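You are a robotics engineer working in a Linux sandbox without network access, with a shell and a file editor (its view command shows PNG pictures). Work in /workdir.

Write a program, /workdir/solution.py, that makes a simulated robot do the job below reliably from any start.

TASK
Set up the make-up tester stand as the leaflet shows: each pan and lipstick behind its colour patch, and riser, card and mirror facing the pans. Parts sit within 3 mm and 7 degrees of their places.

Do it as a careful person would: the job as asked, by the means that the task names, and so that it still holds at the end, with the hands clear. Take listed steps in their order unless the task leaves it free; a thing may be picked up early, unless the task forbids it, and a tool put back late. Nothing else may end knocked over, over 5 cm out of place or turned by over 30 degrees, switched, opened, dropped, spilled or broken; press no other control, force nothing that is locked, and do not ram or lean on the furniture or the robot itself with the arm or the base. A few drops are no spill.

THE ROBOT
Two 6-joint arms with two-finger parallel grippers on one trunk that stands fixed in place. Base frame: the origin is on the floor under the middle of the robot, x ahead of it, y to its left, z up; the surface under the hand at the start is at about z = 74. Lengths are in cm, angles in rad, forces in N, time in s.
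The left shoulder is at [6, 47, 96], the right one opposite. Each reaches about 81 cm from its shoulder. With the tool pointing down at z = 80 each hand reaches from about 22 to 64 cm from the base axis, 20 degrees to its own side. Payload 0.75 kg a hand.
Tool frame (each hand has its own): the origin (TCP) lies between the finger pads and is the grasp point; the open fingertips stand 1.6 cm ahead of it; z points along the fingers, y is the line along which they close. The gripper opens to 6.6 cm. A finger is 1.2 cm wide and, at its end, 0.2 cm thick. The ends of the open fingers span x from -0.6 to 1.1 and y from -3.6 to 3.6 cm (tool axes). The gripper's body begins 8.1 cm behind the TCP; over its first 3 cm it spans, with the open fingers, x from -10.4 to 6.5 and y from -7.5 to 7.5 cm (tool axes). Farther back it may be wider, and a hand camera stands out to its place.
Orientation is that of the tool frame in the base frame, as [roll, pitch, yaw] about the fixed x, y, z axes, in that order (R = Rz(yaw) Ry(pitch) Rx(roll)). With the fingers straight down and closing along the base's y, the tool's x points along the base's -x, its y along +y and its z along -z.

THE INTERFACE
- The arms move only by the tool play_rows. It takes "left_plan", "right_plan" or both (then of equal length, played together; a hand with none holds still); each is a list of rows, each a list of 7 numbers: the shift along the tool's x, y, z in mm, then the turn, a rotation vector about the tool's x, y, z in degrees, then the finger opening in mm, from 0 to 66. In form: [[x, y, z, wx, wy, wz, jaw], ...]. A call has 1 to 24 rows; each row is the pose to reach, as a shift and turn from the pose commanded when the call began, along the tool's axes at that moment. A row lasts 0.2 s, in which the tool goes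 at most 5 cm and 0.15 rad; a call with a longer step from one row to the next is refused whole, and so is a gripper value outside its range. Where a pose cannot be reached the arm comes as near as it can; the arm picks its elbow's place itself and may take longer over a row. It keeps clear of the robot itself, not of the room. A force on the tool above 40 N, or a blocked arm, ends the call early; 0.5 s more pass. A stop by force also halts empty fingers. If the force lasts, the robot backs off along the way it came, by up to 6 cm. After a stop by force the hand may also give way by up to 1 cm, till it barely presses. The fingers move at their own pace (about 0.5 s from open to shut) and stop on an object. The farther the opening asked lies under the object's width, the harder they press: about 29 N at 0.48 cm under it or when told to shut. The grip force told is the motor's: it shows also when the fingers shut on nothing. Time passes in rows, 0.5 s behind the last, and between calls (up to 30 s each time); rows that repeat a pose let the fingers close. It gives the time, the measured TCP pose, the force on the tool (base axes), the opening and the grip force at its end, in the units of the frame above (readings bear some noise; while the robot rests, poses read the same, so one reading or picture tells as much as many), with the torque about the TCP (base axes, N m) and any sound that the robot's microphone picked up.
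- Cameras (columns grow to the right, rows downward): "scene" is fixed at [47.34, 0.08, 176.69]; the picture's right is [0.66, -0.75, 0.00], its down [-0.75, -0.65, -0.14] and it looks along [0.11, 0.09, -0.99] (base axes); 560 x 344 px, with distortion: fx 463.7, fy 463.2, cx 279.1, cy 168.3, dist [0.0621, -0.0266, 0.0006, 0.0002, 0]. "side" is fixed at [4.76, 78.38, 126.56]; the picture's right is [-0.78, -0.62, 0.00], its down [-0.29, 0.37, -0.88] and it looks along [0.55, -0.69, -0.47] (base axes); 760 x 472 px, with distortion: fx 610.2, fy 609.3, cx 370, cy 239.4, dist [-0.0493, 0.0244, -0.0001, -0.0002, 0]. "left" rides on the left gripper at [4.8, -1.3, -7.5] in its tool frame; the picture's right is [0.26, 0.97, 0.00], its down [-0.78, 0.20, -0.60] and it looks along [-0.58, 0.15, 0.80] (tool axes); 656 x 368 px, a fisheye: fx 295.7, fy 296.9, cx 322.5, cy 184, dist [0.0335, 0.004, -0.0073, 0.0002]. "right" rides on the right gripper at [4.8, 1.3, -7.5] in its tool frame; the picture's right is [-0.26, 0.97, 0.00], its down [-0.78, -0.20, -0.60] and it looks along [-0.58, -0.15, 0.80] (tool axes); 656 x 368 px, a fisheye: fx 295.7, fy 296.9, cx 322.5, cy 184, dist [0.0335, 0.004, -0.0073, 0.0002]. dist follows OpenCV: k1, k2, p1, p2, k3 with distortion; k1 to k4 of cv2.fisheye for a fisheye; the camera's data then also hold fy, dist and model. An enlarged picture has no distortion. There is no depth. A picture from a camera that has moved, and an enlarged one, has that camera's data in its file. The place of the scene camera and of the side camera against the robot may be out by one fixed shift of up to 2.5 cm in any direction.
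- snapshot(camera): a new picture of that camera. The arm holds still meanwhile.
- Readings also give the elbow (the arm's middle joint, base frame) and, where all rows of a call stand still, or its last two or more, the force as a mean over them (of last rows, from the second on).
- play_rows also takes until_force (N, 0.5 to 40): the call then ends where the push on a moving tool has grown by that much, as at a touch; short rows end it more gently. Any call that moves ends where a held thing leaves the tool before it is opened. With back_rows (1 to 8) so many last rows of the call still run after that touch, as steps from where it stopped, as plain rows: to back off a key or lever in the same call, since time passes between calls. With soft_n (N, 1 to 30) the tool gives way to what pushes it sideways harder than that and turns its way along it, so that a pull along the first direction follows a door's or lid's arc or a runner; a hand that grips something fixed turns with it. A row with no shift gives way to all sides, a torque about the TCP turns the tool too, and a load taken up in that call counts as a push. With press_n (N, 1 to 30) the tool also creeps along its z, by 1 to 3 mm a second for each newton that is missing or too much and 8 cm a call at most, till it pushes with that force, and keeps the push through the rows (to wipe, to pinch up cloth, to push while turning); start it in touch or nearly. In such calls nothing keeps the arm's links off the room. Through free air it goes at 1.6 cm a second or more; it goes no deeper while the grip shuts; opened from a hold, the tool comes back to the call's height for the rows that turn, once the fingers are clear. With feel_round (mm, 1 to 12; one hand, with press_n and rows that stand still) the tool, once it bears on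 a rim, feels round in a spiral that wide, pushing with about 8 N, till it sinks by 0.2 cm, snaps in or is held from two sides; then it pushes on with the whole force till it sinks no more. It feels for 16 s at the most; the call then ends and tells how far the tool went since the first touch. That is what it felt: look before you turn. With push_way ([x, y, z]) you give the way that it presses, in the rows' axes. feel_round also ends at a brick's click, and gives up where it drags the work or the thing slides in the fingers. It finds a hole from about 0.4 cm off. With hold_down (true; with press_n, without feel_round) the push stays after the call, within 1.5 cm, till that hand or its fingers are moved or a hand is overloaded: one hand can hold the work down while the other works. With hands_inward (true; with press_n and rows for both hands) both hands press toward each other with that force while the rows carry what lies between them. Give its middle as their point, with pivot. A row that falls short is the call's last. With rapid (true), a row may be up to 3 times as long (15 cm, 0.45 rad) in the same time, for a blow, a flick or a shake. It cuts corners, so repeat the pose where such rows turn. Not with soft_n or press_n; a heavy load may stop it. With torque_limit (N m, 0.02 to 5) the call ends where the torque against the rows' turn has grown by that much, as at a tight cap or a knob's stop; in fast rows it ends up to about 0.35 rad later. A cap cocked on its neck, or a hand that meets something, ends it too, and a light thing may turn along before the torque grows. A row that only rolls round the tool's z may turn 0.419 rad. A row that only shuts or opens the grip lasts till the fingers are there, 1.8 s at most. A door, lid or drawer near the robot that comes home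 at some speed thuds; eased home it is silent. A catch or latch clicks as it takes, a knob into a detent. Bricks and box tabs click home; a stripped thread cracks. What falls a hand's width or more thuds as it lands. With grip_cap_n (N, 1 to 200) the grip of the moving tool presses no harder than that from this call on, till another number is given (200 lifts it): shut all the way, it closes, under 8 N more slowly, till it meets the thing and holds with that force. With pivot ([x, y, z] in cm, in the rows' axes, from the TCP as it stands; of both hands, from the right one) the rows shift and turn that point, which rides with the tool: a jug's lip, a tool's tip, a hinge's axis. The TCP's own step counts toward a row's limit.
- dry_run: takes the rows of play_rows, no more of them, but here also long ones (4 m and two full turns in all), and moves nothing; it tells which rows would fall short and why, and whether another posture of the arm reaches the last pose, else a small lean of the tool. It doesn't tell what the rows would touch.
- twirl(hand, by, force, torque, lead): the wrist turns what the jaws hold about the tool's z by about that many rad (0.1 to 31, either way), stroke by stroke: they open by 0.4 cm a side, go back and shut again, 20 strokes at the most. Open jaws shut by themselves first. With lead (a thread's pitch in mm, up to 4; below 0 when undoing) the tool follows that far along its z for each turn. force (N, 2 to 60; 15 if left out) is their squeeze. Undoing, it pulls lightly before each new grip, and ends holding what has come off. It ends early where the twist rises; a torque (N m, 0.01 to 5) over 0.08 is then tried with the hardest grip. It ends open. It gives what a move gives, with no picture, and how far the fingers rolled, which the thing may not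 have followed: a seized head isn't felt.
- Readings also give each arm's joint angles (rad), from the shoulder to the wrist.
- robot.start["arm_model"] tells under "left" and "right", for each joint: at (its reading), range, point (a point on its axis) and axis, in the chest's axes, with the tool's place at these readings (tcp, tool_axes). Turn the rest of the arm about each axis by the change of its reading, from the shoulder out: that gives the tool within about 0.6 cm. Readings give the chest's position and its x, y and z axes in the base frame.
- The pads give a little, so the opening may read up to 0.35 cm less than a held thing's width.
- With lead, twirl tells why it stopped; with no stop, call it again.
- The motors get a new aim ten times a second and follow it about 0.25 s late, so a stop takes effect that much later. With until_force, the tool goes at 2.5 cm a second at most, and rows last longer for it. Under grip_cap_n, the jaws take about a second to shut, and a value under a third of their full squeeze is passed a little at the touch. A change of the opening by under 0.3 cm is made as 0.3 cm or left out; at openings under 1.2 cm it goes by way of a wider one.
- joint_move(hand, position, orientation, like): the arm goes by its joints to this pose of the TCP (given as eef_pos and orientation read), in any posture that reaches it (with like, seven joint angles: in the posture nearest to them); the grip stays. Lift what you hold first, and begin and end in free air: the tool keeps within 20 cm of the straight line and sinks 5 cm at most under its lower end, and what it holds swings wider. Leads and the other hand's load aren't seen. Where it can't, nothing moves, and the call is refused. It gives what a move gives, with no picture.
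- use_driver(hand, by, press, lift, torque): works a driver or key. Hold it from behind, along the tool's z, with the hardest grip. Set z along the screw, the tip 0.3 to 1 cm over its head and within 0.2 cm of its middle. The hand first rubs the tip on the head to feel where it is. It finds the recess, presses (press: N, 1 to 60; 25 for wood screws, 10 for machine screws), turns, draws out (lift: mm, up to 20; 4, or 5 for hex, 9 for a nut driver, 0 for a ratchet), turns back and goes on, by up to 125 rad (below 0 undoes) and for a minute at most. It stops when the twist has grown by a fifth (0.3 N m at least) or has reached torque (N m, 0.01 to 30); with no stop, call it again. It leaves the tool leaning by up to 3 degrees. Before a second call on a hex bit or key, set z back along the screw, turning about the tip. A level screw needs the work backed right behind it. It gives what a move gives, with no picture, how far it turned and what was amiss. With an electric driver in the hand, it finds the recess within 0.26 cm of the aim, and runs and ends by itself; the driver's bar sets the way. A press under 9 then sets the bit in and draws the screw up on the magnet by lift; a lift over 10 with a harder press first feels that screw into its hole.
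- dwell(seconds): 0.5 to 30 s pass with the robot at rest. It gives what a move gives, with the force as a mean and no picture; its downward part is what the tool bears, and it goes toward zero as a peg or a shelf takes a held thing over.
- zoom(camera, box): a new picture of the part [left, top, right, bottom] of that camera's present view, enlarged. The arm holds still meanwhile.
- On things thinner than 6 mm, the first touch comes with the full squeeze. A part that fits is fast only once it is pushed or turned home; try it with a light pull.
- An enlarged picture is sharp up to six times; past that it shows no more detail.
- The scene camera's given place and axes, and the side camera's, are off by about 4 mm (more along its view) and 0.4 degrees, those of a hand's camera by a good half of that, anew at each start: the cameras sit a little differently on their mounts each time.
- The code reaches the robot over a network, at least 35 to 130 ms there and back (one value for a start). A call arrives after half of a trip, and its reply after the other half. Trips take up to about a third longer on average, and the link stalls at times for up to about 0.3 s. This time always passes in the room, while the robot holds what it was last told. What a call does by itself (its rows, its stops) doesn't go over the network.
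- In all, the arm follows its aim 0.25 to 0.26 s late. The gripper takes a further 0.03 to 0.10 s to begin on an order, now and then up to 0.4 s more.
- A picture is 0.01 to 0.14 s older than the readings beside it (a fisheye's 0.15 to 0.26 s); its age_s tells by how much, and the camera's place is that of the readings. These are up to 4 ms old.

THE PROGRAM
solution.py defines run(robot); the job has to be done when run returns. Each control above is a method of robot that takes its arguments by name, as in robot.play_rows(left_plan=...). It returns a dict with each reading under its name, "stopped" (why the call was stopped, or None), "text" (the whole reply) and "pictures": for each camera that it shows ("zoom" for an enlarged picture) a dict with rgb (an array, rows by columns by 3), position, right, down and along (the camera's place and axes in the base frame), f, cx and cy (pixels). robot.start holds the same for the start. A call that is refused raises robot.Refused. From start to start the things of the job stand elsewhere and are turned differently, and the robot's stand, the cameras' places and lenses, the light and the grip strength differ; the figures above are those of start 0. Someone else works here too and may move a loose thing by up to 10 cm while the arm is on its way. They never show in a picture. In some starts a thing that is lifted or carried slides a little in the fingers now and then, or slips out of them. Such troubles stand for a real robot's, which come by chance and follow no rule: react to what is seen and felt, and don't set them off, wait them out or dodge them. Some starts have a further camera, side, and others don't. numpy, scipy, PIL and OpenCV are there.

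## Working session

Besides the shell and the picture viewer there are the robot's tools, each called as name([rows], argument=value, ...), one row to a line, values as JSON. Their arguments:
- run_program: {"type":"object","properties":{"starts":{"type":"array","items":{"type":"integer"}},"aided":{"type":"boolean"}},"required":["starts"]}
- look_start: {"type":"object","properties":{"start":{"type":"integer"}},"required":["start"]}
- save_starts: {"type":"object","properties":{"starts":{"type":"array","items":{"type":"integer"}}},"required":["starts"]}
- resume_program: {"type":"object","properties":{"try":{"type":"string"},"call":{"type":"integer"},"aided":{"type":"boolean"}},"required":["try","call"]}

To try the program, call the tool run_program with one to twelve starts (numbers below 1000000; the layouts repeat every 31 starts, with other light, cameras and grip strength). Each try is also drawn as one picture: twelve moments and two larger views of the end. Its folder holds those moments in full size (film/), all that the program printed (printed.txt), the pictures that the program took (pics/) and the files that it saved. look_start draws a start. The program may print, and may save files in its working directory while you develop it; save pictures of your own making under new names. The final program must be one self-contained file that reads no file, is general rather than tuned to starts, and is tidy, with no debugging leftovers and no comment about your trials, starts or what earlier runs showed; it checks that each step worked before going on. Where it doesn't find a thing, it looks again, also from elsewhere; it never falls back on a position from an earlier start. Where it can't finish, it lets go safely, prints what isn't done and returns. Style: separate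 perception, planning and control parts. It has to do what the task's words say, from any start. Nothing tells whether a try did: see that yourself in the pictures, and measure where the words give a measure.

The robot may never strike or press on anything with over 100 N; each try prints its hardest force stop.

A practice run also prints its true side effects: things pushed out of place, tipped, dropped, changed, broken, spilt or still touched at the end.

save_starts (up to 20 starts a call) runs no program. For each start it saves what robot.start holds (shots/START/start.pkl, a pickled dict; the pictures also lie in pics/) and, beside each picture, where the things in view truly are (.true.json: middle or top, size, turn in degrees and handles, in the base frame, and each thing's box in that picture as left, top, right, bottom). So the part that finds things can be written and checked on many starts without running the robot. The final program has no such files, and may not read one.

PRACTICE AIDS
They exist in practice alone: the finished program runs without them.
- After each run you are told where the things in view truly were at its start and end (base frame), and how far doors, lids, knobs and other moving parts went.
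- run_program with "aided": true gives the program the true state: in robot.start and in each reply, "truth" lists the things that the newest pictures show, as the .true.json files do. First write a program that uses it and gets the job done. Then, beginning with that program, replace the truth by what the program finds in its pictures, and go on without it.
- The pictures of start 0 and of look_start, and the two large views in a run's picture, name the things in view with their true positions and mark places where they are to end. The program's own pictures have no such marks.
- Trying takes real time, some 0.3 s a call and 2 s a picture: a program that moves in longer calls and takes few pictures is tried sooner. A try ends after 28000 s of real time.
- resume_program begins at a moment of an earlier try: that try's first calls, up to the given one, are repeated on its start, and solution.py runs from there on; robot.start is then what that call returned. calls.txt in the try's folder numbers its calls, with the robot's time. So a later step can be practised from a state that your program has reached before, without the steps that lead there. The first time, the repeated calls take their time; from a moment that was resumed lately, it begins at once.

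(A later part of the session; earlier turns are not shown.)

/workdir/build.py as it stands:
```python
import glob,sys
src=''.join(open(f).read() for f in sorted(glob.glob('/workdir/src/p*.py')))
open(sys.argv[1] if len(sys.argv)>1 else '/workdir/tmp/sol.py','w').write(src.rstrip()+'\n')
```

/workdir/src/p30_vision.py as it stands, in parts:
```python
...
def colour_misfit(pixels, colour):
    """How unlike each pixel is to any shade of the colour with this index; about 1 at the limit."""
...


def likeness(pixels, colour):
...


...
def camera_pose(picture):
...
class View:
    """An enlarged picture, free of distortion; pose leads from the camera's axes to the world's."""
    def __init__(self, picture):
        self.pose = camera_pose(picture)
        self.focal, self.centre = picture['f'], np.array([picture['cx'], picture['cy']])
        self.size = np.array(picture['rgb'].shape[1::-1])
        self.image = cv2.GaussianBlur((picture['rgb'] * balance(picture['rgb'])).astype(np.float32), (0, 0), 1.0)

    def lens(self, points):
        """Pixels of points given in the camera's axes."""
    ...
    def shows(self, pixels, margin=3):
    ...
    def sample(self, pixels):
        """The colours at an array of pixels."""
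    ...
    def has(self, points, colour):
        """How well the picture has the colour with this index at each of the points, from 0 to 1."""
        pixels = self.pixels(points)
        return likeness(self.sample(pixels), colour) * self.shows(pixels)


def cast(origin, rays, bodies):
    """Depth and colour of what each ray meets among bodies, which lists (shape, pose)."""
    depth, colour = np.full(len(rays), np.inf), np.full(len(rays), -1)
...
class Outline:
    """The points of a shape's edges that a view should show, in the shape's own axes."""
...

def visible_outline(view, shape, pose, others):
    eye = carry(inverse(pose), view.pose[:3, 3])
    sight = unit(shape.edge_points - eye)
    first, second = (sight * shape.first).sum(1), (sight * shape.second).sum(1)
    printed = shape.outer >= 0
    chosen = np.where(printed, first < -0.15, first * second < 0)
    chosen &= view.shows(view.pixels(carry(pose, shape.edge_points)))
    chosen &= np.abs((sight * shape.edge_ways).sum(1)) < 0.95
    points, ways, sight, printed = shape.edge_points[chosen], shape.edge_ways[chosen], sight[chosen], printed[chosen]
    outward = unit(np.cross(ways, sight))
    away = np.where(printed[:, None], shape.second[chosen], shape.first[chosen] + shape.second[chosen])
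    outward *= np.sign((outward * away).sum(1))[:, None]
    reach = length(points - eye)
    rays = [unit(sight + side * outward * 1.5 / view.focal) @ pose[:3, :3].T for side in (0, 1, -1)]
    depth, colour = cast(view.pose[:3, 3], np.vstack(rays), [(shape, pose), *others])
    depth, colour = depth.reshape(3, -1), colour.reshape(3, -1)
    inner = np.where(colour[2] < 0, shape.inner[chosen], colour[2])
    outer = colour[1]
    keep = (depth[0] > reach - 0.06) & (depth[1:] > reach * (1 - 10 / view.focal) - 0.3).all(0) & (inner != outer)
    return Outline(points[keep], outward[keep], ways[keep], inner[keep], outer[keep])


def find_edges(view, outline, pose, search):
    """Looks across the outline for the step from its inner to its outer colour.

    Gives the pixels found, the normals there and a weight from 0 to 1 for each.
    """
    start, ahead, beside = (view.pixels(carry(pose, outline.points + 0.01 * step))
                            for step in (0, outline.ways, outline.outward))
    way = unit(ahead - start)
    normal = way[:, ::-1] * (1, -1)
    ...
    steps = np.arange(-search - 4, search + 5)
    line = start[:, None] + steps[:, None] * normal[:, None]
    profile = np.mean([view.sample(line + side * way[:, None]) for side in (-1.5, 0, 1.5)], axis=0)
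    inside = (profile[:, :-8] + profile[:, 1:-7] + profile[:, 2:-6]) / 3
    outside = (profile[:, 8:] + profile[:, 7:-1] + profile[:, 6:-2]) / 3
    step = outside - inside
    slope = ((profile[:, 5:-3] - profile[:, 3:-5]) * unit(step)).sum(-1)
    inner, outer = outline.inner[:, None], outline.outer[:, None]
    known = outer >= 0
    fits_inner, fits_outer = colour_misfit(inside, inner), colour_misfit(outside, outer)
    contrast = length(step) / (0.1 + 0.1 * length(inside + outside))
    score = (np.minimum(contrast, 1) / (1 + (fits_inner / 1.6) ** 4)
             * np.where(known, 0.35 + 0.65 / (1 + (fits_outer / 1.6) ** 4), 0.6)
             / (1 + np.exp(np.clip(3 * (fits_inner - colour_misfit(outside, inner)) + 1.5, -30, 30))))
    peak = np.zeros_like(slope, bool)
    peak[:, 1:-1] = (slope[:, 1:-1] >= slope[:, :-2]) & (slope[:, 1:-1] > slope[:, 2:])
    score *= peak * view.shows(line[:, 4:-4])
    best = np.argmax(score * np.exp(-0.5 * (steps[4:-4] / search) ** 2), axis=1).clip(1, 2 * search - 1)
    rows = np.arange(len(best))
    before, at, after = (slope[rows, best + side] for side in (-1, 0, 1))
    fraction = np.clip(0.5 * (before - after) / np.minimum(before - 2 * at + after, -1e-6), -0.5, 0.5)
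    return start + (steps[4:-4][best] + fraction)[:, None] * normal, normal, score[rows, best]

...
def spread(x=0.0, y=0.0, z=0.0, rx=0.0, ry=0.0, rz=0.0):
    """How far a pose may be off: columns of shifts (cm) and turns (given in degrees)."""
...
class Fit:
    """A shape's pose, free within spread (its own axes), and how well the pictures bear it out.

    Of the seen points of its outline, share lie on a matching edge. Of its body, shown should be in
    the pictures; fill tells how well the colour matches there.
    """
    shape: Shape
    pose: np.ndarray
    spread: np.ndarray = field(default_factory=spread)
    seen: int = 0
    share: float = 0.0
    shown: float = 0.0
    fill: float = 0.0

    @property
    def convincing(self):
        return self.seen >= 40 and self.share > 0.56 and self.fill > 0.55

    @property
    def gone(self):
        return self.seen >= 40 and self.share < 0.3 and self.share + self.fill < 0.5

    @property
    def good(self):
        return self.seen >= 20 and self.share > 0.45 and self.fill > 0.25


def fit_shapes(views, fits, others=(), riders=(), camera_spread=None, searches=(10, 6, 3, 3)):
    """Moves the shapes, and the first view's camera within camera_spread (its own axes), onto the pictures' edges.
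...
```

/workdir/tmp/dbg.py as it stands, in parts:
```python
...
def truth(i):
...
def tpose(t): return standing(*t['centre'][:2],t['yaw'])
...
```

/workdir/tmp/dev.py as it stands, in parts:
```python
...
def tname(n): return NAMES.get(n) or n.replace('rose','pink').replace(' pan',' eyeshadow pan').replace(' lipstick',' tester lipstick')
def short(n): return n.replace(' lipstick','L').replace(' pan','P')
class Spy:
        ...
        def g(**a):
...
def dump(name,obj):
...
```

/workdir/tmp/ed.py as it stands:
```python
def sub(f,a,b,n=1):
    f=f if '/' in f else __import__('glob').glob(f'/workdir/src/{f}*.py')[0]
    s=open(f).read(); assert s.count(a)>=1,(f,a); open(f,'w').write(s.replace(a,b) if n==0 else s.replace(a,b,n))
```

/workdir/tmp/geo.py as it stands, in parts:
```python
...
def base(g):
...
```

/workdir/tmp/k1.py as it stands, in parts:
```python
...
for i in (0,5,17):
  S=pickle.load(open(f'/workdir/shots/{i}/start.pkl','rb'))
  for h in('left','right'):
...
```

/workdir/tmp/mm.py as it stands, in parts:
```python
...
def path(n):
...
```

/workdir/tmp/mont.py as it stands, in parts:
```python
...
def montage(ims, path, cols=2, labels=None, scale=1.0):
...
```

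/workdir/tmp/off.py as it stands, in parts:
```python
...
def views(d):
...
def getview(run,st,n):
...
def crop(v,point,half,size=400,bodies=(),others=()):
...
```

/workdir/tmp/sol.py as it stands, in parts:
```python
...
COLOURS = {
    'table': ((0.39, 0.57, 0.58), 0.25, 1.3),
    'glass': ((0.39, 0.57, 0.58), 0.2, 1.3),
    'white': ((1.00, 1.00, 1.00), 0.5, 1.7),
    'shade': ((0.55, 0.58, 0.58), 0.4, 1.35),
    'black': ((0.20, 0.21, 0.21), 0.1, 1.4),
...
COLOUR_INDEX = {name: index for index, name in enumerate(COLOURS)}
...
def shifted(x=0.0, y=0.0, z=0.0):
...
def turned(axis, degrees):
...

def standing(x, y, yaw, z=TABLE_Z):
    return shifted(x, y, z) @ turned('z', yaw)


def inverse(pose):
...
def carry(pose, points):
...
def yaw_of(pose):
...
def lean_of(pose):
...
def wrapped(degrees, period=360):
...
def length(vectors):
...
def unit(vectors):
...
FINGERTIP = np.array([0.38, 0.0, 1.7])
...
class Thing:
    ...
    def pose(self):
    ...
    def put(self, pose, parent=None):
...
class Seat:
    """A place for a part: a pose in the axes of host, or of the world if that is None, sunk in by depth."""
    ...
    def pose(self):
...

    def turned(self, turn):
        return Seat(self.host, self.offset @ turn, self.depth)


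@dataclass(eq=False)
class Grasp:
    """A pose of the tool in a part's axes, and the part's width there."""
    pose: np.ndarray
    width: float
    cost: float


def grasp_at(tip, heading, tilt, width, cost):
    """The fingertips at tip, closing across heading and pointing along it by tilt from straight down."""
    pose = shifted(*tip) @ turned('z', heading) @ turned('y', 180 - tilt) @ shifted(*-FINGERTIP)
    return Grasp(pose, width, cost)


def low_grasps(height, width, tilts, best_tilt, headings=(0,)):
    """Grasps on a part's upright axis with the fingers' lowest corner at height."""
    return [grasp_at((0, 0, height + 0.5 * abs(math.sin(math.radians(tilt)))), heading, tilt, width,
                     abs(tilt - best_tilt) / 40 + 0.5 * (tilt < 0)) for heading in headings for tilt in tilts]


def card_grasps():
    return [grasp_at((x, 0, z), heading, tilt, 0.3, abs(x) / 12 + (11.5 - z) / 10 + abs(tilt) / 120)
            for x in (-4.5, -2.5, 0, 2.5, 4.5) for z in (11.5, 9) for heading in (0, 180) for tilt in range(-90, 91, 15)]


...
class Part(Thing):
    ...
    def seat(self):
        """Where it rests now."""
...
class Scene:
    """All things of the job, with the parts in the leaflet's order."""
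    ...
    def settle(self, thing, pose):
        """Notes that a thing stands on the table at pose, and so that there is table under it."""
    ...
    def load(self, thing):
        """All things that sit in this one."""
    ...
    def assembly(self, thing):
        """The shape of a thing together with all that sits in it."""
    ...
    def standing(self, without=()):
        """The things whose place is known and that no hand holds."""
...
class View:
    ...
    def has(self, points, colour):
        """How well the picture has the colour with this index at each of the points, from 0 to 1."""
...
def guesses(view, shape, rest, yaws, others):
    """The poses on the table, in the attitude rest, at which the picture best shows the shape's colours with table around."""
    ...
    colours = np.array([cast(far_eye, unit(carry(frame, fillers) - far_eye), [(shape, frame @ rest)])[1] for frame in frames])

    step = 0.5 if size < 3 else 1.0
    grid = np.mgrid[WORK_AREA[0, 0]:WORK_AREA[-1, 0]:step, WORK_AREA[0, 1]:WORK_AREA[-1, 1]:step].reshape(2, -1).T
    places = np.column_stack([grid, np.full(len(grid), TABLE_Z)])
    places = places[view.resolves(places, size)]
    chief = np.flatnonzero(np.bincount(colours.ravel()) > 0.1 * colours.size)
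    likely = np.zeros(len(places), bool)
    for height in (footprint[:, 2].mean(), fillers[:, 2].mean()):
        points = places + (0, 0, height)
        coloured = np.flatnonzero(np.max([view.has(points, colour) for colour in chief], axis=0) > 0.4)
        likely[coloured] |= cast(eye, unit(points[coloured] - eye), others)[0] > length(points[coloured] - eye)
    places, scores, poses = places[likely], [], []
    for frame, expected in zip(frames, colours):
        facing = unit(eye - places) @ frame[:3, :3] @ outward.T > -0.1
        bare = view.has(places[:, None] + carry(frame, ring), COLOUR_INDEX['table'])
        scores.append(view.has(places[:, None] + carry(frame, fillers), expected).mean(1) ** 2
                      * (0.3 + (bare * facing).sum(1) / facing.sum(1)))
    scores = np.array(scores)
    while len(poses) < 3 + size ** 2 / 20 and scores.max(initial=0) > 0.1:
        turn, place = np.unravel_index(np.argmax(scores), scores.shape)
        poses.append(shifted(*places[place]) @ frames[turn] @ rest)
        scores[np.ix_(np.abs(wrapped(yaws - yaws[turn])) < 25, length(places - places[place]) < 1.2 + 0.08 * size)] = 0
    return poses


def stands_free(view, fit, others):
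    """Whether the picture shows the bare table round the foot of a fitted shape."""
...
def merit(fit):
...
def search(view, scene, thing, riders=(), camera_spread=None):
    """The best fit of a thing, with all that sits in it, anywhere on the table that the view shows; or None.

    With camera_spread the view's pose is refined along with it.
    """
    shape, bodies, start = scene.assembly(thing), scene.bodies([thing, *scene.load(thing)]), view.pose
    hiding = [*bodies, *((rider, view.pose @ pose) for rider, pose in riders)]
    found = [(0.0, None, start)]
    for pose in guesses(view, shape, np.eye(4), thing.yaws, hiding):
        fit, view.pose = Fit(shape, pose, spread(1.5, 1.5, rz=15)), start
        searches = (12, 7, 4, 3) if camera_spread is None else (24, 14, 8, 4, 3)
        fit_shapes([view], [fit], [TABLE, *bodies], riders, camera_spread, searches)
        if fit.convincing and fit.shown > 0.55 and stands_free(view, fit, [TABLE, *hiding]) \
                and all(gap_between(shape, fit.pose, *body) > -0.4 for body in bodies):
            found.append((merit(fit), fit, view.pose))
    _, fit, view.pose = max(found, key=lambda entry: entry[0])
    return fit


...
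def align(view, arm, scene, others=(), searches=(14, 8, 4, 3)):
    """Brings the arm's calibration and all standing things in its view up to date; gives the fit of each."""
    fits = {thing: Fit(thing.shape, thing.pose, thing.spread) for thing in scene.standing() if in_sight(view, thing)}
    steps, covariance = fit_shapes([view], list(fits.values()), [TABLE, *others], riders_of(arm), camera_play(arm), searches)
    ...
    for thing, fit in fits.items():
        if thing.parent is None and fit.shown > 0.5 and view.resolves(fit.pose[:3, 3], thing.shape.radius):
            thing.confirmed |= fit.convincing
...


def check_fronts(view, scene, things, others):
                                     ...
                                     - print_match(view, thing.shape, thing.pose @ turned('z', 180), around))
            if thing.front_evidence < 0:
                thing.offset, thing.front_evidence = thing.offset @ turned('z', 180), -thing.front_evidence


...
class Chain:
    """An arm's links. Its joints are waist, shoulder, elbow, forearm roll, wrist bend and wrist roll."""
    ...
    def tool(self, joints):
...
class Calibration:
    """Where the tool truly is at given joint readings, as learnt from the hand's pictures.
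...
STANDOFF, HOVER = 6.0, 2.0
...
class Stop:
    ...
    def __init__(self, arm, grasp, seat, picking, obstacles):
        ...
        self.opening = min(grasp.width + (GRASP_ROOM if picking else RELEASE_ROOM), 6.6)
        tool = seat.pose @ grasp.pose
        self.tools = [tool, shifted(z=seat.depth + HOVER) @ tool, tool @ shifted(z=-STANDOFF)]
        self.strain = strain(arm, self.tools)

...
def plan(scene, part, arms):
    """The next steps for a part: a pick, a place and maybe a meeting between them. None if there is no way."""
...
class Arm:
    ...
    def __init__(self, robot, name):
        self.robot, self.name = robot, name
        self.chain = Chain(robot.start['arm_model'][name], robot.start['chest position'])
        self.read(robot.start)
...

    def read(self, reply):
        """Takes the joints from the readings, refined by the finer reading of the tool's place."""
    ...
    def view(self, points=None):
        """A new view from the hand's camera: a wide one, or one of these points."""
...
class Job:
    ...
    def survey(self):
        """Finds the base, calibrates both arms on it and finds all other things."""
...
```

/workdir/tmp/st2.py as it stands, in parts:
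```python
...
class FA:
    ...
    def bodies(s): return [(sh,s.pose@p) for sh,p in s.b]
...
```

View /workdir/tmp/m.png

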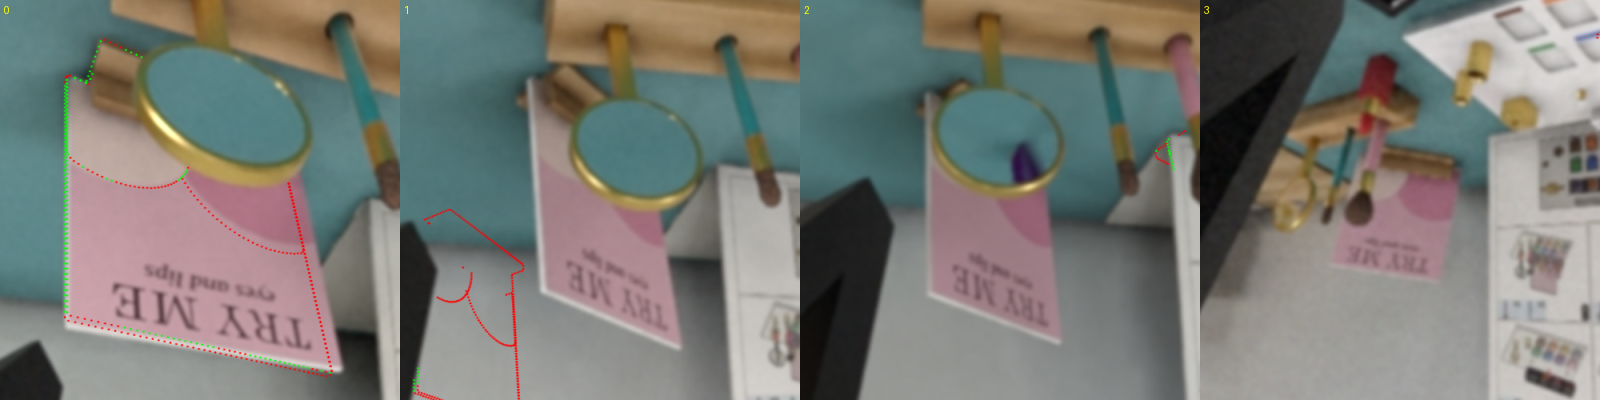

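```bash
cd /workdir; python3 - <<'E'
import sys; sys.path.insert(0,'/workdir/tmp')
from ed import *
sub('p30','''        """How well the picture has the colour with this index at each of the points, from 0 to 1."""
        pixels = self.pixels(points)
        return likeness(self.sample(pixels), colour) * self.shows(pixels)
''','''        """How well the picture has the colour with this index at each of the points, from 0 to 1."""
        for one in set(np.ravel(colour)) - self.mapped:
            self.maps[one, 1:-1, 1:-1] = likeness(self.image[::2, ::2], one)
            self.mapped.add(one)
        cells = np.clip(self.pixels(points) / 2 + 1.5, 0, np.array(self.maps.shape[:0:-1]) - 1).astype(int)
        return self.maps[colour, cells[..., 1], cells[..., 0]]
''')
sub('p30',"""(0, 0), 1.0)
""","""(0, 0), 1.0)
        self.maps, self.mapped = np.zeros((len(COLOURS), *(self.size[::-1] + 1) // 2 + 2), np.float32), set()
""")
sub('p35',"""    places, scores, poses = places[likely], [], []
    for frame, expected in zip(frames, colours):
        facing = unit(eye - places) @ frame[:3, :3] @ outward.T > -0.1
        bare = view.has(places[:, None] + carry(frame, ring), COLOUR_INDEX['table'])
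        scores.append(view.has(places[:, None] + carry(frame, fillers), expected).mean(1) ** 2
                      * (0.3 + (bare * facing).sum(1) / facing.sum(1)))
""","""    places, scores, poses = places[likely], [], []
    edges = np.random.default_rng(0).choice(np.flatnonzero(shape.outer < 0), 100)
    first, second = (normals[edges] @ rest[:3, :3].T for normals in (shape.first, shape.second))
    halo = carry(rest, shape.edge_points[edges]) + 0.5 * (first + second)
    for frame, expected in zip(frames, colours):
        toward = unit(eye - places) @ frame[:3, :3]
        facing, rim = toward @ outward.T > -0.1, (toward @ first.T) * (toward @ second.T) < 0
        bare = view.has(places[:, None] + carry(frame, ring), COLOUR_INDEX['table'])
        spill = view.has(places[:, None] + carry(frame, halo), np.bincount(expected).argmax())
        scores.append(view.has(places[:, None] + carry(frame, fillers), expected).mean(1) ** 2
                      * (0.3 + (bare * facing).sum(1) / facing.sum(1)) * (1 - (spill * rim).sum(1) / (rim.sum(1) + 1)) ** 2)
""")
sub('p35',"scores.max(initial=0) > 0.1:","scores.max(initial=0) > 0.06:")
sub('p35',"searches = (12, 7, 4, 3) if camera_spread is None else (24, 14, 8, 4, 3)","searches = (12, 7, 4, 3) if camera_spread is None and shape.radius < 5 else (24, 14, 8, 4, 3)")
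sub('p38',"""            if thing.front_evidence < 0:
""","""            if thing.front_evidence < -0.2:
""")
E
python3 build.py; python3 tmp/d1.py | awk '$0~/True/' | head -30; time python3 tmp/st2.py 16
```

```text
25 [45. -2.] -150 -> [44.9  -2.04] -149 [ 0.09  0.77 95.    0.8 ] True
25 [ 59. -13.] -135 -> [ 58.95 -13.2 ] -137 [  0.09   0.74 180.     0.82] True
25 [44. -4.] -165 -> [43.64 -3.87] -172 [  0.1    0.61 122.     0.68] True
3 [66. -1.] 82 -> [65.92 -0.73] 81 [ 0.13  0.63 52.    0.89] True
3 [66.  0.] 112 -> [65.63  0.68] 111 [ 0.26  0.64 46.    0.68] True
3 [ 76. -22.] 158 -> [ 75.99 -22.42] 158 [  0.05   0.59 166.     0.78] True
3 [68.  0.] 98 -> [68.19  0.93] 100 [ 0.19  0.68 72.    0.73] True
3 [ 76. -23.] -165 -> [ 76.54 -24.56] 178 [  0.01   0.23 154.     0.32] True
16 [ 71. -22.] -173 -> [ 71.25 -21.9 ] -172 [  0.16   0.75 183.     0.97] True
16 [69.  0.] 98 -> [69.21  0.87] 98 [ 0.26  0.7  58.    0.68] True
16 [ 71. -18.] -128 -> [ 70.51 -17.82] -127 [  0.78   0.97 415.     0.51] True
16 [ 73. -17.] -128 -> [ 70.52 -17.81] -127 [  0.78   0.97 416.     0.51] True
16 [47. 20.] 98 -> [47.03 19.8 ] 101 [  0.08   0.64 130.     1.  ] True
16 [62. 33.] 75 -> [62.34 32.94] 78 [  0.02   0.54 126.     0.8 ] True
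16 [49. 20.] 75 -> [49.96 19.26] 81 [  0.11   0.71 123.     0.92] True
16 [47. 22.] 135 -> [47.27 22.15] 138 [  0.02   0.67 128.     1.  ] True
16 [62. 34.] 45 -> [63.97 34.22] 32 [  0.36   0.63 129.     0.79] True
0 19 foot:-- pinkP:-- riser:0.0cm/-179 riser e0.0 redL:-- [mirror 57.9,-19.9,-71 e0.4]
16 18 foot:-- greyP:-- riser e0.6 [mirror 57.8,-20.4,-86 e0.2]
16 20 foot:-- greyP:-- riser e0.8 [mirror 57.6,-20.5,-85 e0.6]
16 23 foot:-- greyP:-- riser e1.4 [mirror 57.6,-20.5,-85 e0.6]
22 19 foot:-- greyP:-- riser e0.6 [mirror 56.3,-19.0,-103 e0.3]
22 21 greyP:-- riser e0.6 [card 69.3,-17.8,-64 e0.4] [mirror 56.2,-19.0,-103 e0.3]
25 19 foot:-- greyP:30.2cm/-24 riser:0.1cm/180 riser e0.0 [mirror 51.4,-19.7,-91 e0.5]
25 21 foot:-- greyP:30.2cm/-24 riser:0.1cm/180 riser e0.0 [mirror 51.4,-19.8,-90 e0.9]
25 24 foot:-- riser e0.7 [mirror 51.4,-19.8,-90 e0.9]
25 26 foot:-- riser e1.2 [mirror 51.4,-19.8,-90 e0.9]
25 29 foot:-- riser e1.2 [mirror 51.2,-19.7,-89 e1.4]
25 32 foot:-- riser e1.2 [mirror 51.2,-19.7,-89 e1.4]
25 35 riser e1.2 [card 58.7,-18.0,-97 e0.6] [mirror 51.2,-19.6,-90 e1.4]
3 19 foot:-- riser e0.7 [mirror 55.7,-18.4,-83 e0.2]
3 21 riser e0.7 [card 64.7,-16.3,-122 e0.2] [mirror 55.4,-18.6,-82 e0.6]
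30 18 foot:-- greyP:-- riser:0.2cm/-179 riser e0.0 [mirror 56.0,-16.7,-95 e0.0]
30 20 greyP:-- riser:0.1cm/-180 riser e0.0 [card 69.1,-16.4,-85 e0.4] [mirror 55.8,-16.7,-96 e0.0]
30 23 riser e0.7 [card 69.0,-16.6,-88 e0.8] [mirror 55.7,-16.8,-96 e0.0]
real	1m2.296s
user	1m56.039s
sys	0m0.814s
```

```bash
cd /workdir; cat > tmp/d2.py <<'E'
from off import *
ims=[]
S=Scene(); g=[t for t in S.things if t.name=='grey pan'][0]
for st,n in ((16,15),(22,16),(30,15),(0,16),(3,16)):
    old=pickle.load(open(f'/workdir/runs/016_start{st}/survey.pkl','rb')).scene; T=truth(st)
    r,v,b=getview(16,st,n); q=old.base.pose@inverse(tpose(T['white tester base']))@tpose(T['grey eyeshadow pan'])
    G=guesses(v,g.shape,np.eye(4),g.yaws,[*b,(old.base.shape,old.base.pose)])
    f=Fit(g.shape,q,spread(1.5,1.5,rz=15)); fit_shapes([v],[f],[TABLE,*b],searches=(12,7,4,3))
    print(st,[round(float(length((p-q)[:2,3])),1) for p in G],np.array([f.share,f.fill,f.seen,f.shown]),stands_free(v,f,[TABLE,*b]),v.sample(v.pixels(carry(f.pose,[(0,0,1.45),(0,-2.5,0)]))).ravel())
    ims.append((crop(v,carry(q,(0,0,.7)),30,size=300),crop(v,carry(q,(0,0,.7)),30,size=300,bodies=[(g.shape,f.pose)],others=[TABLE,*b])))
montage([a for a,b in ims]+[b for a,b in ims],'/workdir/tmp/m.png',cols=5,scale=1)
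E
python3 tmp/d2.py;  python3 tmp/d1.py | grep '^25'
```

```text
16 [0.5, 0.5, 35.7, 36.0] [ 0.91  0.99 96.    1.  ] True [0.49 0.5  0.53 0.34 0.52 0.53]
22 [23.5, 23.7, 28.4, 32.5] [ 0.7  1.  83.   1. ] True [0.45 0.47 0.5  0.37 0.52 0.52]
30 [24.5, 24.9, 25.1, 24.4] [ 0.6   0.99 93.    1.  ] True [0.5  0.49 0.51 0.31 0.45 0.45]
0 [0.1, 0.4, 0.1, 10.0] [ 0.76  0.99 93.    1.  ] True [0.46 0.49 0.52 0.32 0.5  0.52]
3 [0.6, 0.6, 0.6, 14.8] [ 0.92  1.   97.    1.  ] True [0.49 0.51 0.54 0.34 0.52 0.53]
25 [45. -2.] -150 -> [44.9  -2.04] -149 [ 0.09  0.77 95.    0.8 ] True
25 [ 68. -33.] 120 -> [ 68.16 -32.5 ] 123 [  0.01   0.68 163.     0.96] False
25 [ 58. -21.] -120 -> [ 58.2  -20.31] -121 [  0.03   0.82 464.     0.93] False
25 [ 59. -13.] -135 -> [ 58.95 -13.2 ] -137 [  0.09   0.74 180.     0.82] True
25 [44. -4.] -165 -> [43.64 -3.87] -172 [  0.1    0.61 122.     0.68] True
```

```bash
cd /workdir; python3 tmp/d2.py >/dev/null
```

```text
(no output)
```

View /workdir/tmp/m.png

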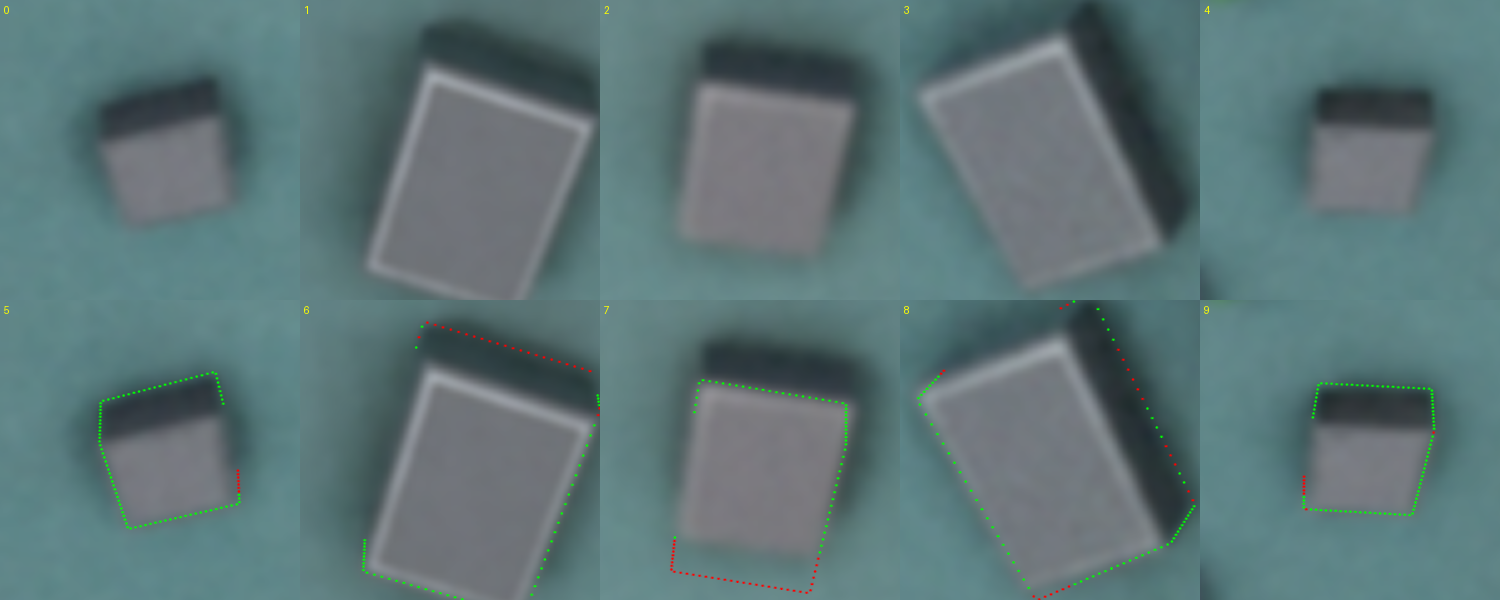

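```bash
cd /workdir; python3 - <<'E'
import sys; sys.path.insert(0,'/workdir/tmp')
from ed import *
s=open('src/p30_vision.py').read()
a=s.index("def visible_outline"); b=s.index("def find_edges")
s=s[:a]+'''def visible_outline(view, shape, pose, others):
    """The shape's silhouette, the borders of its marks, and the creases between its lit tops and its darker sides."""
    eye = carry(inverse(pose), view.pose[:3, 3])
    sight = unit(shape.edge_points - eye)
    first, second = (sight * shape.first).sum(1), (sight * shape.second).sum(1)
    printed, rise = shape.outer >= 0, (shape.first - shape.second) @ pose[2, :3]
    crease = ~printed & (np.maximum(first, second) < -0.2) & (np.abs(rise) > 0.8) & (shape.inner != COLOUR_INDEX['black'])
    away = np.where(crease[:, None], np.sign(rise)[:, None] * (shape.second - shape.first),
                    shape.second + ~printed[:, None] * shape.first)
    chosen = np.where(printed, first < -0.15, crease | (first * second < 0))
    chosen &= view.shows(view.pixels(carry(pose, shape.edge_points)))
    chosen &= np.abs((sight * shape.edge_ways).sum(1)) < 0.95
    points, ways, sight = shape.edge_points[chosen], shape.edge_ways[chosen], sight[chosen]
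    outward = unit(np.cross(ways, sight))
    outward *= np.sign((outward * away[chosen]).sum(1))[:, None]
    reach = length(points - eye)
    rays = [unit(sight + side * outward * 1.5 / view.focal) @ pose[:3, :3].T for side in (0, 1, -1)]
    depth, colour = cast(view.pose[:3, 3], np.vstack(rays), [(shape, pose), *others])
    depth, colour = depth.reshape(3, -1), colour.reshape(3, -1)
    inner, outer = np.where(colour[2] < 0, shape.inner[chosen], colour[2]), colour[1]
    keep = (depth[0] > reach - 0.06) & (depth[1:] > reach * (1 - 10 / view.focal) - 0.3).all(0)
    keep &= crease[chosen] | (inner != outer)
    return Outline(points[keep], outward[keep], ways[keep], inner[keep], outer[keep])


'''+s[b:]
open('src/p30_vision.py','w').write(s)
sub('p30',"""    score = (np.minimum(contrast, 1) / (1 + (fits_inner / 1.6) ** 4)
             * np.where(known, 0.35 + 0.65 / (1 + (fits_outer / 1.6) ** 4), 0.6)
             / (1 + np.exp(np.clip(3 * (fits_inner - colour_misfit(outside, inner)) + 1.5, -30, 30))))
""","""    sameness = np.where(inner == outer, 15 * (length(outside) / (length(inside) + 0.01) - 0.82),
                        3 * (fits_inner - colour_misfit(outside, inner)) + 1.5)
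    score = (np.minimum(contrast, 1) / (1 + (fits_inner / 1.6) ** 4) / (1 + np.exp(np.clip(sameness, -30, 30)))
             * np.where(outer >= 0, 0.35 + 0.65 / (1 + (fits_outer / 1.6) ** 4), 0.6))
""")
sub('p30',"    known = outer >= 0\n","")
sub('p35',"for height in (footprint[:, 2].mean(), fillers[:, 2].mean()):","for height in np.percentile(fillers[:, 2], (40,) if size < 3 else (15, 50, 90)):")
sub('p35',"while len(poses) < 3 + size ** 2 / 20 and","while len(poses) < 4 + size ** 2 / 20 and")
sub('p35',"np.abs(wrapped(yaws - yaws[turn])) < 25,","np.abs(wrapped(yaws - yaws[turn])) < (95 if size < 3 else 25),")
sub('p35',"fit.convincing and fit.shown > 0.55 and","fit.convincing and fit.in_view and")
sub('p38',"fit.shown > 0.5 and view.resolves","fit.in_view and view.resolves")
sub('p30',"""    @property
    def convincing(self):""","""    @property
    def in_view(self):
        return self.shown > 0.55 or self.shown > 0.3 and self.seen > 250

    @property
    def convincing(self):""")
E
python3 build.py; python3 tmp/d2.py; time python3 tmp/st2.py 16
```

```text
16 [0.5, 35.7, 21.2, 18.4, 16.9] [  0.92   0.99 118.     1.  ] True [0.49 0.5  0.53 0.34 0.52 0.53]
22 [23.5, 28.4, 32.5, 13.2, 0.8] [  0.65   1.   109.     1.  ] True [0.45 0.47 0.49 0.36 0.51 0.52]
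30 [24.5, 24.9, 25.4, 24.5, 23.7] [  0.89   0.99 115.     1.  ] True [0.51 0.5  0.53 0.35 0.51 0.52]
0 [0.1, 10.0, 12.3, 12.6, 9.0] [  0.72   0.99 134.     1.  ] True [0.46 0.49 0.52 0.32 0.49 0.51]
3 [0.6, 14.8, 37.8, 30.4, 16.9] [  0.92   1.   119.     1.  ] True [0.49 0.51 0.54 0.34 0.52 0.53]
0 19 foot:-- riser e0.0 redL:-- [mirror 57.9,-19.9,-71 e0.4]
16 18 foot:-- riser e0.6 [mirror 57.8,-20.4,-86 e0.2]
16 20 riser e0.8 [card 69.3,-17.8,-127 e0.2] [mirror 57.6,-20.4,-84 e0.6]
22 19 foot:-- riser e0.6 [mirror 56.3,-19.0,-103 e0.3]
22 21 riser e0.6 [card 69.3,-17.8,-63 e0.4] [mirror 56.2,-18.9,-103 e0.3]
25 19 foot:-- riser:0.1cm/180 riser e0.0 [mirror 51.4,-19.7,-91 e0.5]
25 21 riser:0.1cm/180 riser e0.0 [card 58.8,-18.1,-96 e0.4] [mirror 51.5,-19.8,-90 e0.9]
3 19 foot:-- riser e0.7 [mirror 55.7,-18.3,-83 e0.2]
3 21 foot:-- riser e0.7 [mirror 55.4,-18.5,-82 e0.6]
30 18 foot:-- riser:0.2cm/-179 riser e0.0 [mirror 56.0,-16.7,-95 e-0.0]
30 20 riser:0.1cm/-180 riser e0.0 [card 69.1,-16.3,-85 e0.4] [mirror 55.8,-16.7,-96 e-0.0]
real	1m0.400s
user	1m57.643s
sys	0m0.420s
```

```bash
cd /workdir
cat > tmp/lay.py <<'E'
# foot pose of every layout from the saved start pictures -> tmp/feet.pkl
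from off import *
import multiprocessing as mp
sol.View.resolves=lambda s,p,z: length(p-s.pose[:3,3])>0
def pin(p):
    K=np.array([[p['f'],0,p['cx']],[0,p.get('fy',p['f']),p['cy']],[0,0,1]]); K2=np.diag([2,2,1.])@K; K2[1,1]=K2[0,0]
    h,w=p['rgb'].shape[:2]
    m=cv2.initUndistortRectifyMap(K,np.array(p['dist']),None,K2,(2*w,2*h),cv2.CV_32FC1)
    return dict(p,rgb=cv2.remap(p['rgb'],*m,cv2.INTER_CUBIC),f=K2[0,0],cx=K2[0,2],cy=K2[1,2])
def world(i):
    T=truth(i); S=Scene()
    for t in S.things:
        if t.parent is None and tname(t.name) in T: S.settle(t,tpose(T[tname(t.name)]))
    b=T['big blusher brush']; S.settle(S.things[2],tpose(b)@shifted(5.5,0,0))
    return S
def one(i):
    res=[]
    for k in (i,i+31):
        if k>39: continue
        st=pickle.load(open(f'/workdir/shots/{k}/start.pkl','rb'))
        for cam in ('scene','side'):
            if cam not in st['pictures']: continue
            S=world(i); v=sol.View(pin(st['pictures'][cam]))
            fits=[Fit(t.shape,t.pose) for t in S.standing()]
            fit_shapes([v],fits,[TABLE],(),spread(2,2,2,.4,.4,.4),(30,20,12,6,3,3))
            for t in (S.leaflet,S.things[3]):
                sh=S.assembly(t); best=None
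                for g in guesses(v,sh,np.eye(4),t.yaws,S.bodies()):
                    f=Fit(sh,g,spread(1.5,1.5,rz=15)); fit_shapes([v],[f],[TABLE,*S.bodies()],searches=(14,8,5,3,3))
                    if f.seen>60 and f.pose[0,3]>S.base.pose[0,3]+4 and (t is S.leaflet or f.pose[1,3]<0) and (best is None or merit(f)>merit(best)): best=f
                if best: res.append((t.name,cam,best.pose,best.share,best.fill,merit(best)))
    return res
if __name__=='__main__':
    R=mp.Pool(2).map(one,range(31)); pickle.dump(R,open('/workdir/tmp/feet.pkl','wb'))
    for i,r in enumerate(R):
        print(i,' | '.join(f'{n[0]}{c[1]} {p[0,3]:.1f},{p[1,3]:.1f},{wrapped(yaw_of(p)+90,180)-90:.0f} {s:.1f}' for n,c,p,s,f,m in sorted(r,key=lambda e:(e[0],-e[5])) if s>0.3))
E
time python3 tmp/lay.py
```

```text
0 fc 65.8,-15.8,-97 0.8 | fi 65.7,-15.7,-96 0.7 | fc 66.0,-15.8,-97 0.9 | fi 65.7,-15.4,-97 0.5 | lc 66.2,15.6,-91 1.0 | lc 66.3,15.6,-91 0.9 | li 66.4,15.1,-91 0.9 | li 66.5,18.9,-91 0.6
1 fc 70.4,-14.4,-124 0.7 | fc 70.3,-14.5,-124 0.4 | lc 66.8,20.4,-90 0.6 | lc 66.8,9.3,-90 0.5 | li 67.1,13.0,-90 0.5 | li 67.2,18.9,-90 0.5
2 fc 68.9,-16.0,-82 0.5 | lc 61.5,17.6,-90 1.0 | lc 61.4,17.7,-90 1.0 | li 61.8,17.3,-90 0.9
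3 fc 64.2,-16.5,-123 0.7 | fc 64.1,-16.3,-123 0.6 | fi 64.2,-16.5,-122 0.5 | fi 64.0,-16.3,-122 0.4 | lc 66.0,14.5,-90 1.0 | li 66.3,14.9,-90 0.8 | lc 66.0,12.9,-90 0.7
4 fc 70.1,-15.4,-107 0.8 | fi 69.8,-15.2,-107 0.4 | fi 69.8,-15.2,-107 0.4 | lc 66.8,16.0,-90 1.0 | lc 66.9,16.1,-90 0.9
5 fi 64.6,-9.2,-78 0.5 | fc 64.8,-9.1,-77 0.6 | fc 64.5,-9.1,-76 0.5 | li 62.0,20.5,-90 0.9 | lc 61.7,22.0,-90 0.6 | lc 61.7,2.2,-90 0.4
6 fc 65.7,-18.6,-102 0.7 | fi 65.6,-18.3,-102 0.4 | fc 65.2,-21.3,-101 0.6 | li 66.8,14.9,-91 1.0 | li 66.8,15.1,-91 0.9 | lc 66.7,21.8,-91 0.5 | lc 66.4,3.2,-91 0.6
7 fi 61.5,-17.1,-98 0.7 | fi 61.5,-17.2,-98 0.6 | fc 61.8,-17.5,-99 0.7 | lc 61.8,14.6,-90 0.6 | li 62.0,17.9,-90 0.6 | lc 61.8,11.3,-90 0.6
8 fi 70.4,-15.9,-100 0.5 | fi 70.4,-15.8,-101 0.4 | lc 66.9,19.3,-89 1.0 | lc 67.0,19.3,-90 1.0 | li 67.2,18.9,-89 0.8 | li 67.2,16.5,-89 0.5
9 fc 71.0,-13.8,-73 0.5 | lc 66.8,12.6,-90 0.6
10 fi 64.0,-17.0,-80 0.8 | fc 64.2,-17.0,-81 0.6 | lc 66.9,16.0,-90 1.0 | li 67.3,12.8,-90 0.6
11 fc 63.3,-16.6,-66 0.7 | lc 61.8,16.1,-90 1.0 | li 62.0,2.9,-90 0.4
12 lc 74.7,-26.1,-90 0.6
13 fi 59.2,-18.4,-70 0.4 | fc 59.3,-18.3,-70 0.5 | lc 61.7,16.0,-90 1.0
14 fi 61.9,-12.6,-120 0.6 | lc 61.6,19.3,-88 1.0
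15 fc 67.3,-17.6,-84 0.7 | fi 67.4,-17.9,-84 0.6 | li 67.1,13.0,-90 0.6 | lc 66.9,19.2,-90 0.5
16 fc 69.1,-17.6,-126 0.8 | li 67.0,15.8,-90 0.9 | lc 66.8,12.5,-90 0.6
17 fc 62.7,-19.8,-96 0.9 | lc 67.0,14.2,-89 1.0 | li 67.2,18.0,-90 0.5
18 fc 68.2,-16.0,-66 0.7 | lc 61.9,13.5,-90 0.7 | li 62.0,18.3,-90 0.5
19 fc 67.7,-12.9,-114 0.8 | fi 67.7,-12.9,-115 0.6 | lc 66.9,3.0,-90 0.6
20 fc 69.6,-8.9,-90 0.8 | lc 66.2,21.2,-89 1.0
21 fc 71.5,-14.0,-100 0.8 | lc 66.5,22.2,-90 0.7 | li 66.7,10.0,-90 0.5
22 fi 69.5,-17.7,-64 0.7 | fc 69.6,-17.7,-64 0.6 | lc 66.8,12.3,-90 0.6
23 fc 66.4,-16.4,-87 0.8 | fi 66.3,-16.4,-87 0.5 | li 67.0,17.8,-91 0.7 | lc 66.8,10.2,-91 0.5
24 lc 66.1,17.9,-90 1.0
25 fc 58.7,-18.0,-98 0.8 | lc 61.5,14.8,-91 1.0 | li 61.6,14.5,-91 0.9
26 fc 65.3,-10.4,-65 0.5 | lc 61.2,23.5,-90 1.0
27 fc 64.5,-10.8,-104 0.9 | fi 64.4,-10.4,-104 0.5 | lc 61.9,21.0,-90 0.9 | li 62.1,22.9,-90 0.6
28 fc 69.3,-16.1,-76 0.7 | lc 66.5,14.1,-89 1.0
29 lc 66.5,19.4,-91 1.0
30 fi 68.5,-16.5,-88 0.5 | lc 66.8,16.1,-90 0.9 | li 67.0,16.6,-90 0.9
real	6m17.960s
user	12m22.751s
sys	0m3.548s
```

```bash
cd /workdir; python3 - <<'E'
import sys; sys.path.insert(0,'/workdir/tmp')
from ed import *
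# leaning grasps
sub('p25','''    """A pose of the tool in a part's axes, and the part's width there."""
    pose: np.ndarray
    width: float
    cost: float
''','''    """A pose of the tool in a part's axes, and the part's width there.

    A part beyond an upright grasp is approached with a lean (degrees about its x) and tipped toward the robot.
    """
    pose: np.ndarray
    width: float
    cost: float
    lean: float = 0.0

    @functools.cached_property
    def entry(self):
        """The tool's pose in the axes of the part before that is tipped."""
        return turned_about(carry(self.pose, FINGERTIP), 'x', self.lean) @ self.pose

    @functools.cached_property
    def tipping(self):
        return turned_about((0, -2 * np.sign(self.lean), -0.6), 'x', 0.62 * self.lean)
''')
sub('p10',"def standing(","""def turned_about(point, axis, degrees):
    return shifted(*point) @ turned(axis, degrees) @ shifted(*np.negative(point))


def standing(""")
sub('p25','''    return [grasp_at((x, 0, z), heading, tilt, 0.3, abs(x) / 12 + (11.5 - z) / 10 + abs(tilt) / 120)
            for x in (-4.5, -2.5, 0, 2.5, 4.5) for z in (11.5, 9) for heading in (0, 180) for tilt in range(-90, 91, 15)]
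''','''    upright = [grasp_at((x, 0, z), heading, tilt, 0.3, abs(x) / 12 + (11.5 - z) / 10 + abs(tilt) / 120)
               for x in (-4.5, -2.5, 0, 2.5, 4.5) for z in (11.5, 9) for heading in (0, 180) for tilt in range(-90, 91, 15)]
    return upright + [Grasp(grasp.pose, grasp.width, grasp.cost + 0.5 + abs(lean) / 15, lean)
                      for grasp in upright if carry(grasp.pose, FINGERTIP)[2] > 11 and grasp.pose[2, 2] < -0.6
                      for lean in range(-42, 43, 7) if lean]
''')
sub('p25','''    def turned(self, turn):
        return Seat(self.host, self.offset @ turn, self.depth)
''','''    def turned(self, turn):
        return Seat(self.host, self.offset @ turn, self.depth)

    def raised(self, height):
        """The part's pose when drawn up by height: along its own axis out of a hole, straight up off a top."""
        return self.pose @ shifted(z=height) if self.depth else shifted(z=height) @ self.pose
''')
sub('p50','''        tool = seat.pose @ grasp.pose
        self.tools = [tool, shifted(z=seat.depth + HOVER) @ tool, tool @ shifted(z=-STANDOFF)]
''','''        entry, holding = (seat.pose @ grasp.entry, seat.turned(grasp.tipping)) if picking else (seat.pose @ grasp.pose, seat)
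        self.tools = [entry, holding.raised(seat.depth + HOVER) @ grasp.pose, entry @ shifted(z=-STANDOFF)]
''')
E
python3 build.py; cat > tmp/pl.py <<'E'
# offline planning of all layouts: python3 tmp/pl.py part-name-filter [layouts]
from off import *
import multiprocessing as mp
F=pickle.load(open('/workdir/tmp/feet.pkl','rb'))
class OA(sol.Arm):
    def __init__(s,st,name):
        s.name=name; s.chain=Chain(st['arm_model'][name],st['chest position']); s.read(st)
        s.calibration=Calibration(s.chain,s.joints); s.load=s.grasp=None; s.jaw=6.6
        s.mount=inverse(s.chain.tool(s.joints))@camera_pose(st['pictures'][name])
def world(i):
    T=truth(i); S=Scene()
    for t in S.things:
        if t.parent is None and tname(t.name) in T: S.settle(t,tpose(T[tname(t.name)]))
    b=T['big blusher brush']; S.settle(S.things[2],tpose(b)@shifted(5.5,0,0)); bx,by=S.base.pose[:2,3]
    L=[r for r in F[i] if r[0]=='leaflet' and r[3]>0.85]
    S.settle(S.leaflet,L[0][2] if L else standing(66.8 if bx>53.3 else 61.8,by+3,-90))
    f=sorted([r for r in F[i] if r[0]=='foot' and r[3]>0.3],key=lambda r:-r[5])
    p=f[0][2] if f else standing(bx+13,-15,-80)
    S.settle(S.things[3],standing(p[0,3],p[1,3],wrapped(yaw_of(p)+90,180)-90))
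    return S
def desc(s):
    g=s.grasp; z=g.pose[:3,2]; tip=carry(g.pose,FINGERTIP)
    return f"{s.arm.name[0]}({tip[0]:.0f},{tip[2]:.0f} t{180-lean_of(g.pose):.0f}{' L%d'%g.lean if g.lean else ''} c{s.cost:.1f})"
def one(i):
    S=world(i); st=pickle.load(open(f'/workdir/shots/{i}/start.pkl','rb')); arms=[OA(st,n) for n in('left','right')]; out=[]
    for p in S.parts:
        if any(k in p.name for k in sys.argv[1].split(',')):
            for _ in range(2):
                t=time.time(); c,steps=plan(S,p,arms)
                out.append(f"{short(p.name)} {c:.1f} "+(' '.join(desc(s) for s in steps[:2])+(f' M{steps[2].cost:.1f}' if len(steps)>2 else '') if steps else 'NONE')+f' {time.time()-t:.0f}s')
                if not steps or steps[1].seat.host is not None: break
                p.put(steps[1].seat.pose)
        p.put(p.home.pose,p.home.host)
    return f'{i}: '+' | '.join(out)
if __name__=='__main__':
    print('\n'.join(mp.Pool(2).map(one,[int(a) for a in sys.argv[2:]] or range(31),1)))
E
time python3 tmp/pl.py card
```

```text
0: card 2.6 r(4,12 t45 c0.7) l(0,12 t45 c0.6) M0.1 4s
1: card 3.2 r(4,12 t45 c0.1) l(-2,12 t45 c1.1) M0.1 2s
2: card 4.6 r(2,12 t15 L28 c0.5) l(-2,12 t45 c0.0) M0.8 6s
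3: card 1.1 r(2,12 t30 c0.0) l(-2,12 t30 c0.1) M0.1 7s
4: card 100.0 NONE 2s
5: card 4.5 r(4,12 t30 L28 c0.3) l(0,12 t30 c0.4) M0.2 5s
6: card 2.6 r(2,12 t45 c0.3) l(-2,12 t45 c0.8) M0.1 3s
7: card 1.1 r(2,12 t30 c0.1) l(-2,12 t30 c0.0) M0.1 8s
8: card 100.0 NONE 1s
9: card 100.0 NONE 1s
10: card 3.3 r(2,12 t30 L14 c0.4) l(-2,12 t45 c0.3) M0.1 5s
11: card 5.5 r(4,12 t30 L28 c0.3) l(0,12 t30 c0.5) M1.2 6s
12: card 3.2 r(4,12 t30 L14 c0.3) l(0,12 t30 c0.2) M0.2 7s
13: card 4.3 r(2,12 t30 L7 c0.4) l(-4,12 t15 c0.5) M1.1 7s
14: card 1.3 r(2,12 t45 c0.0) l(0,12 t30 c0.0) M0.4 10s
15: card 3.5 r(2,12 t30 L21 c0.4) l(-2,12 t30 c0.2) M0.1 5s
16: card 2.2 r(0,12 t45 c0.2) l(-4,12 t45 c0.5) M0.1 3s
17: card 2.9 r(2,12 t30 c0.2) l(-2,12 t45 c1.1) M0.1 3s
18: card 5.0 r(2,12 t0 L35 c0.2) l(-4,12 t45 c0.0) M0.9 5s
19: card 4.0 r(4,12 t45 c0.2) l(-2,12 t45 c1.5) M0.1 2s
20: card 5.6 r(4,12 t30 L35 c0.4) l(-2,12 t30 c0.7) M0.1 2s
21: card 4.5 r(4,12 t30 L28 c0.3) l(0,12 t45 c0.7) M0.1 2s
22: card 100.0 NONE 1s
23: card 100.0 NONE 1s
24: card 3.8 r(2,12 t30 L28 c0.3) l(-2,12 t30 c0.2) M0.1 5s
25: card 2.9 r(2,12 t60 c0.0) l(0,12 t0 c0.0) M2.2 15s
26: card 5.8 r(4,12 t15 L35 c0.3) l(-4,12 t15 c0.1) M1.4 6s
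27: card 1.3 r(4,12 t45 c0.2) l(0,12 t30 c0.0) M0.1 8s
28: card 100.0 NONE 1s
29: card 7.3 r(0,12 t30 L35 c0.5) l(-4,12 t45 c1.7) M0.1 2s
30: card 3.9 r(4,12 t30 L21 c0.5) l(0,12 t45 c0.4) M0.1 3s
real	1m19.148s
user	2m23.252s
sys	0m1.182s
```

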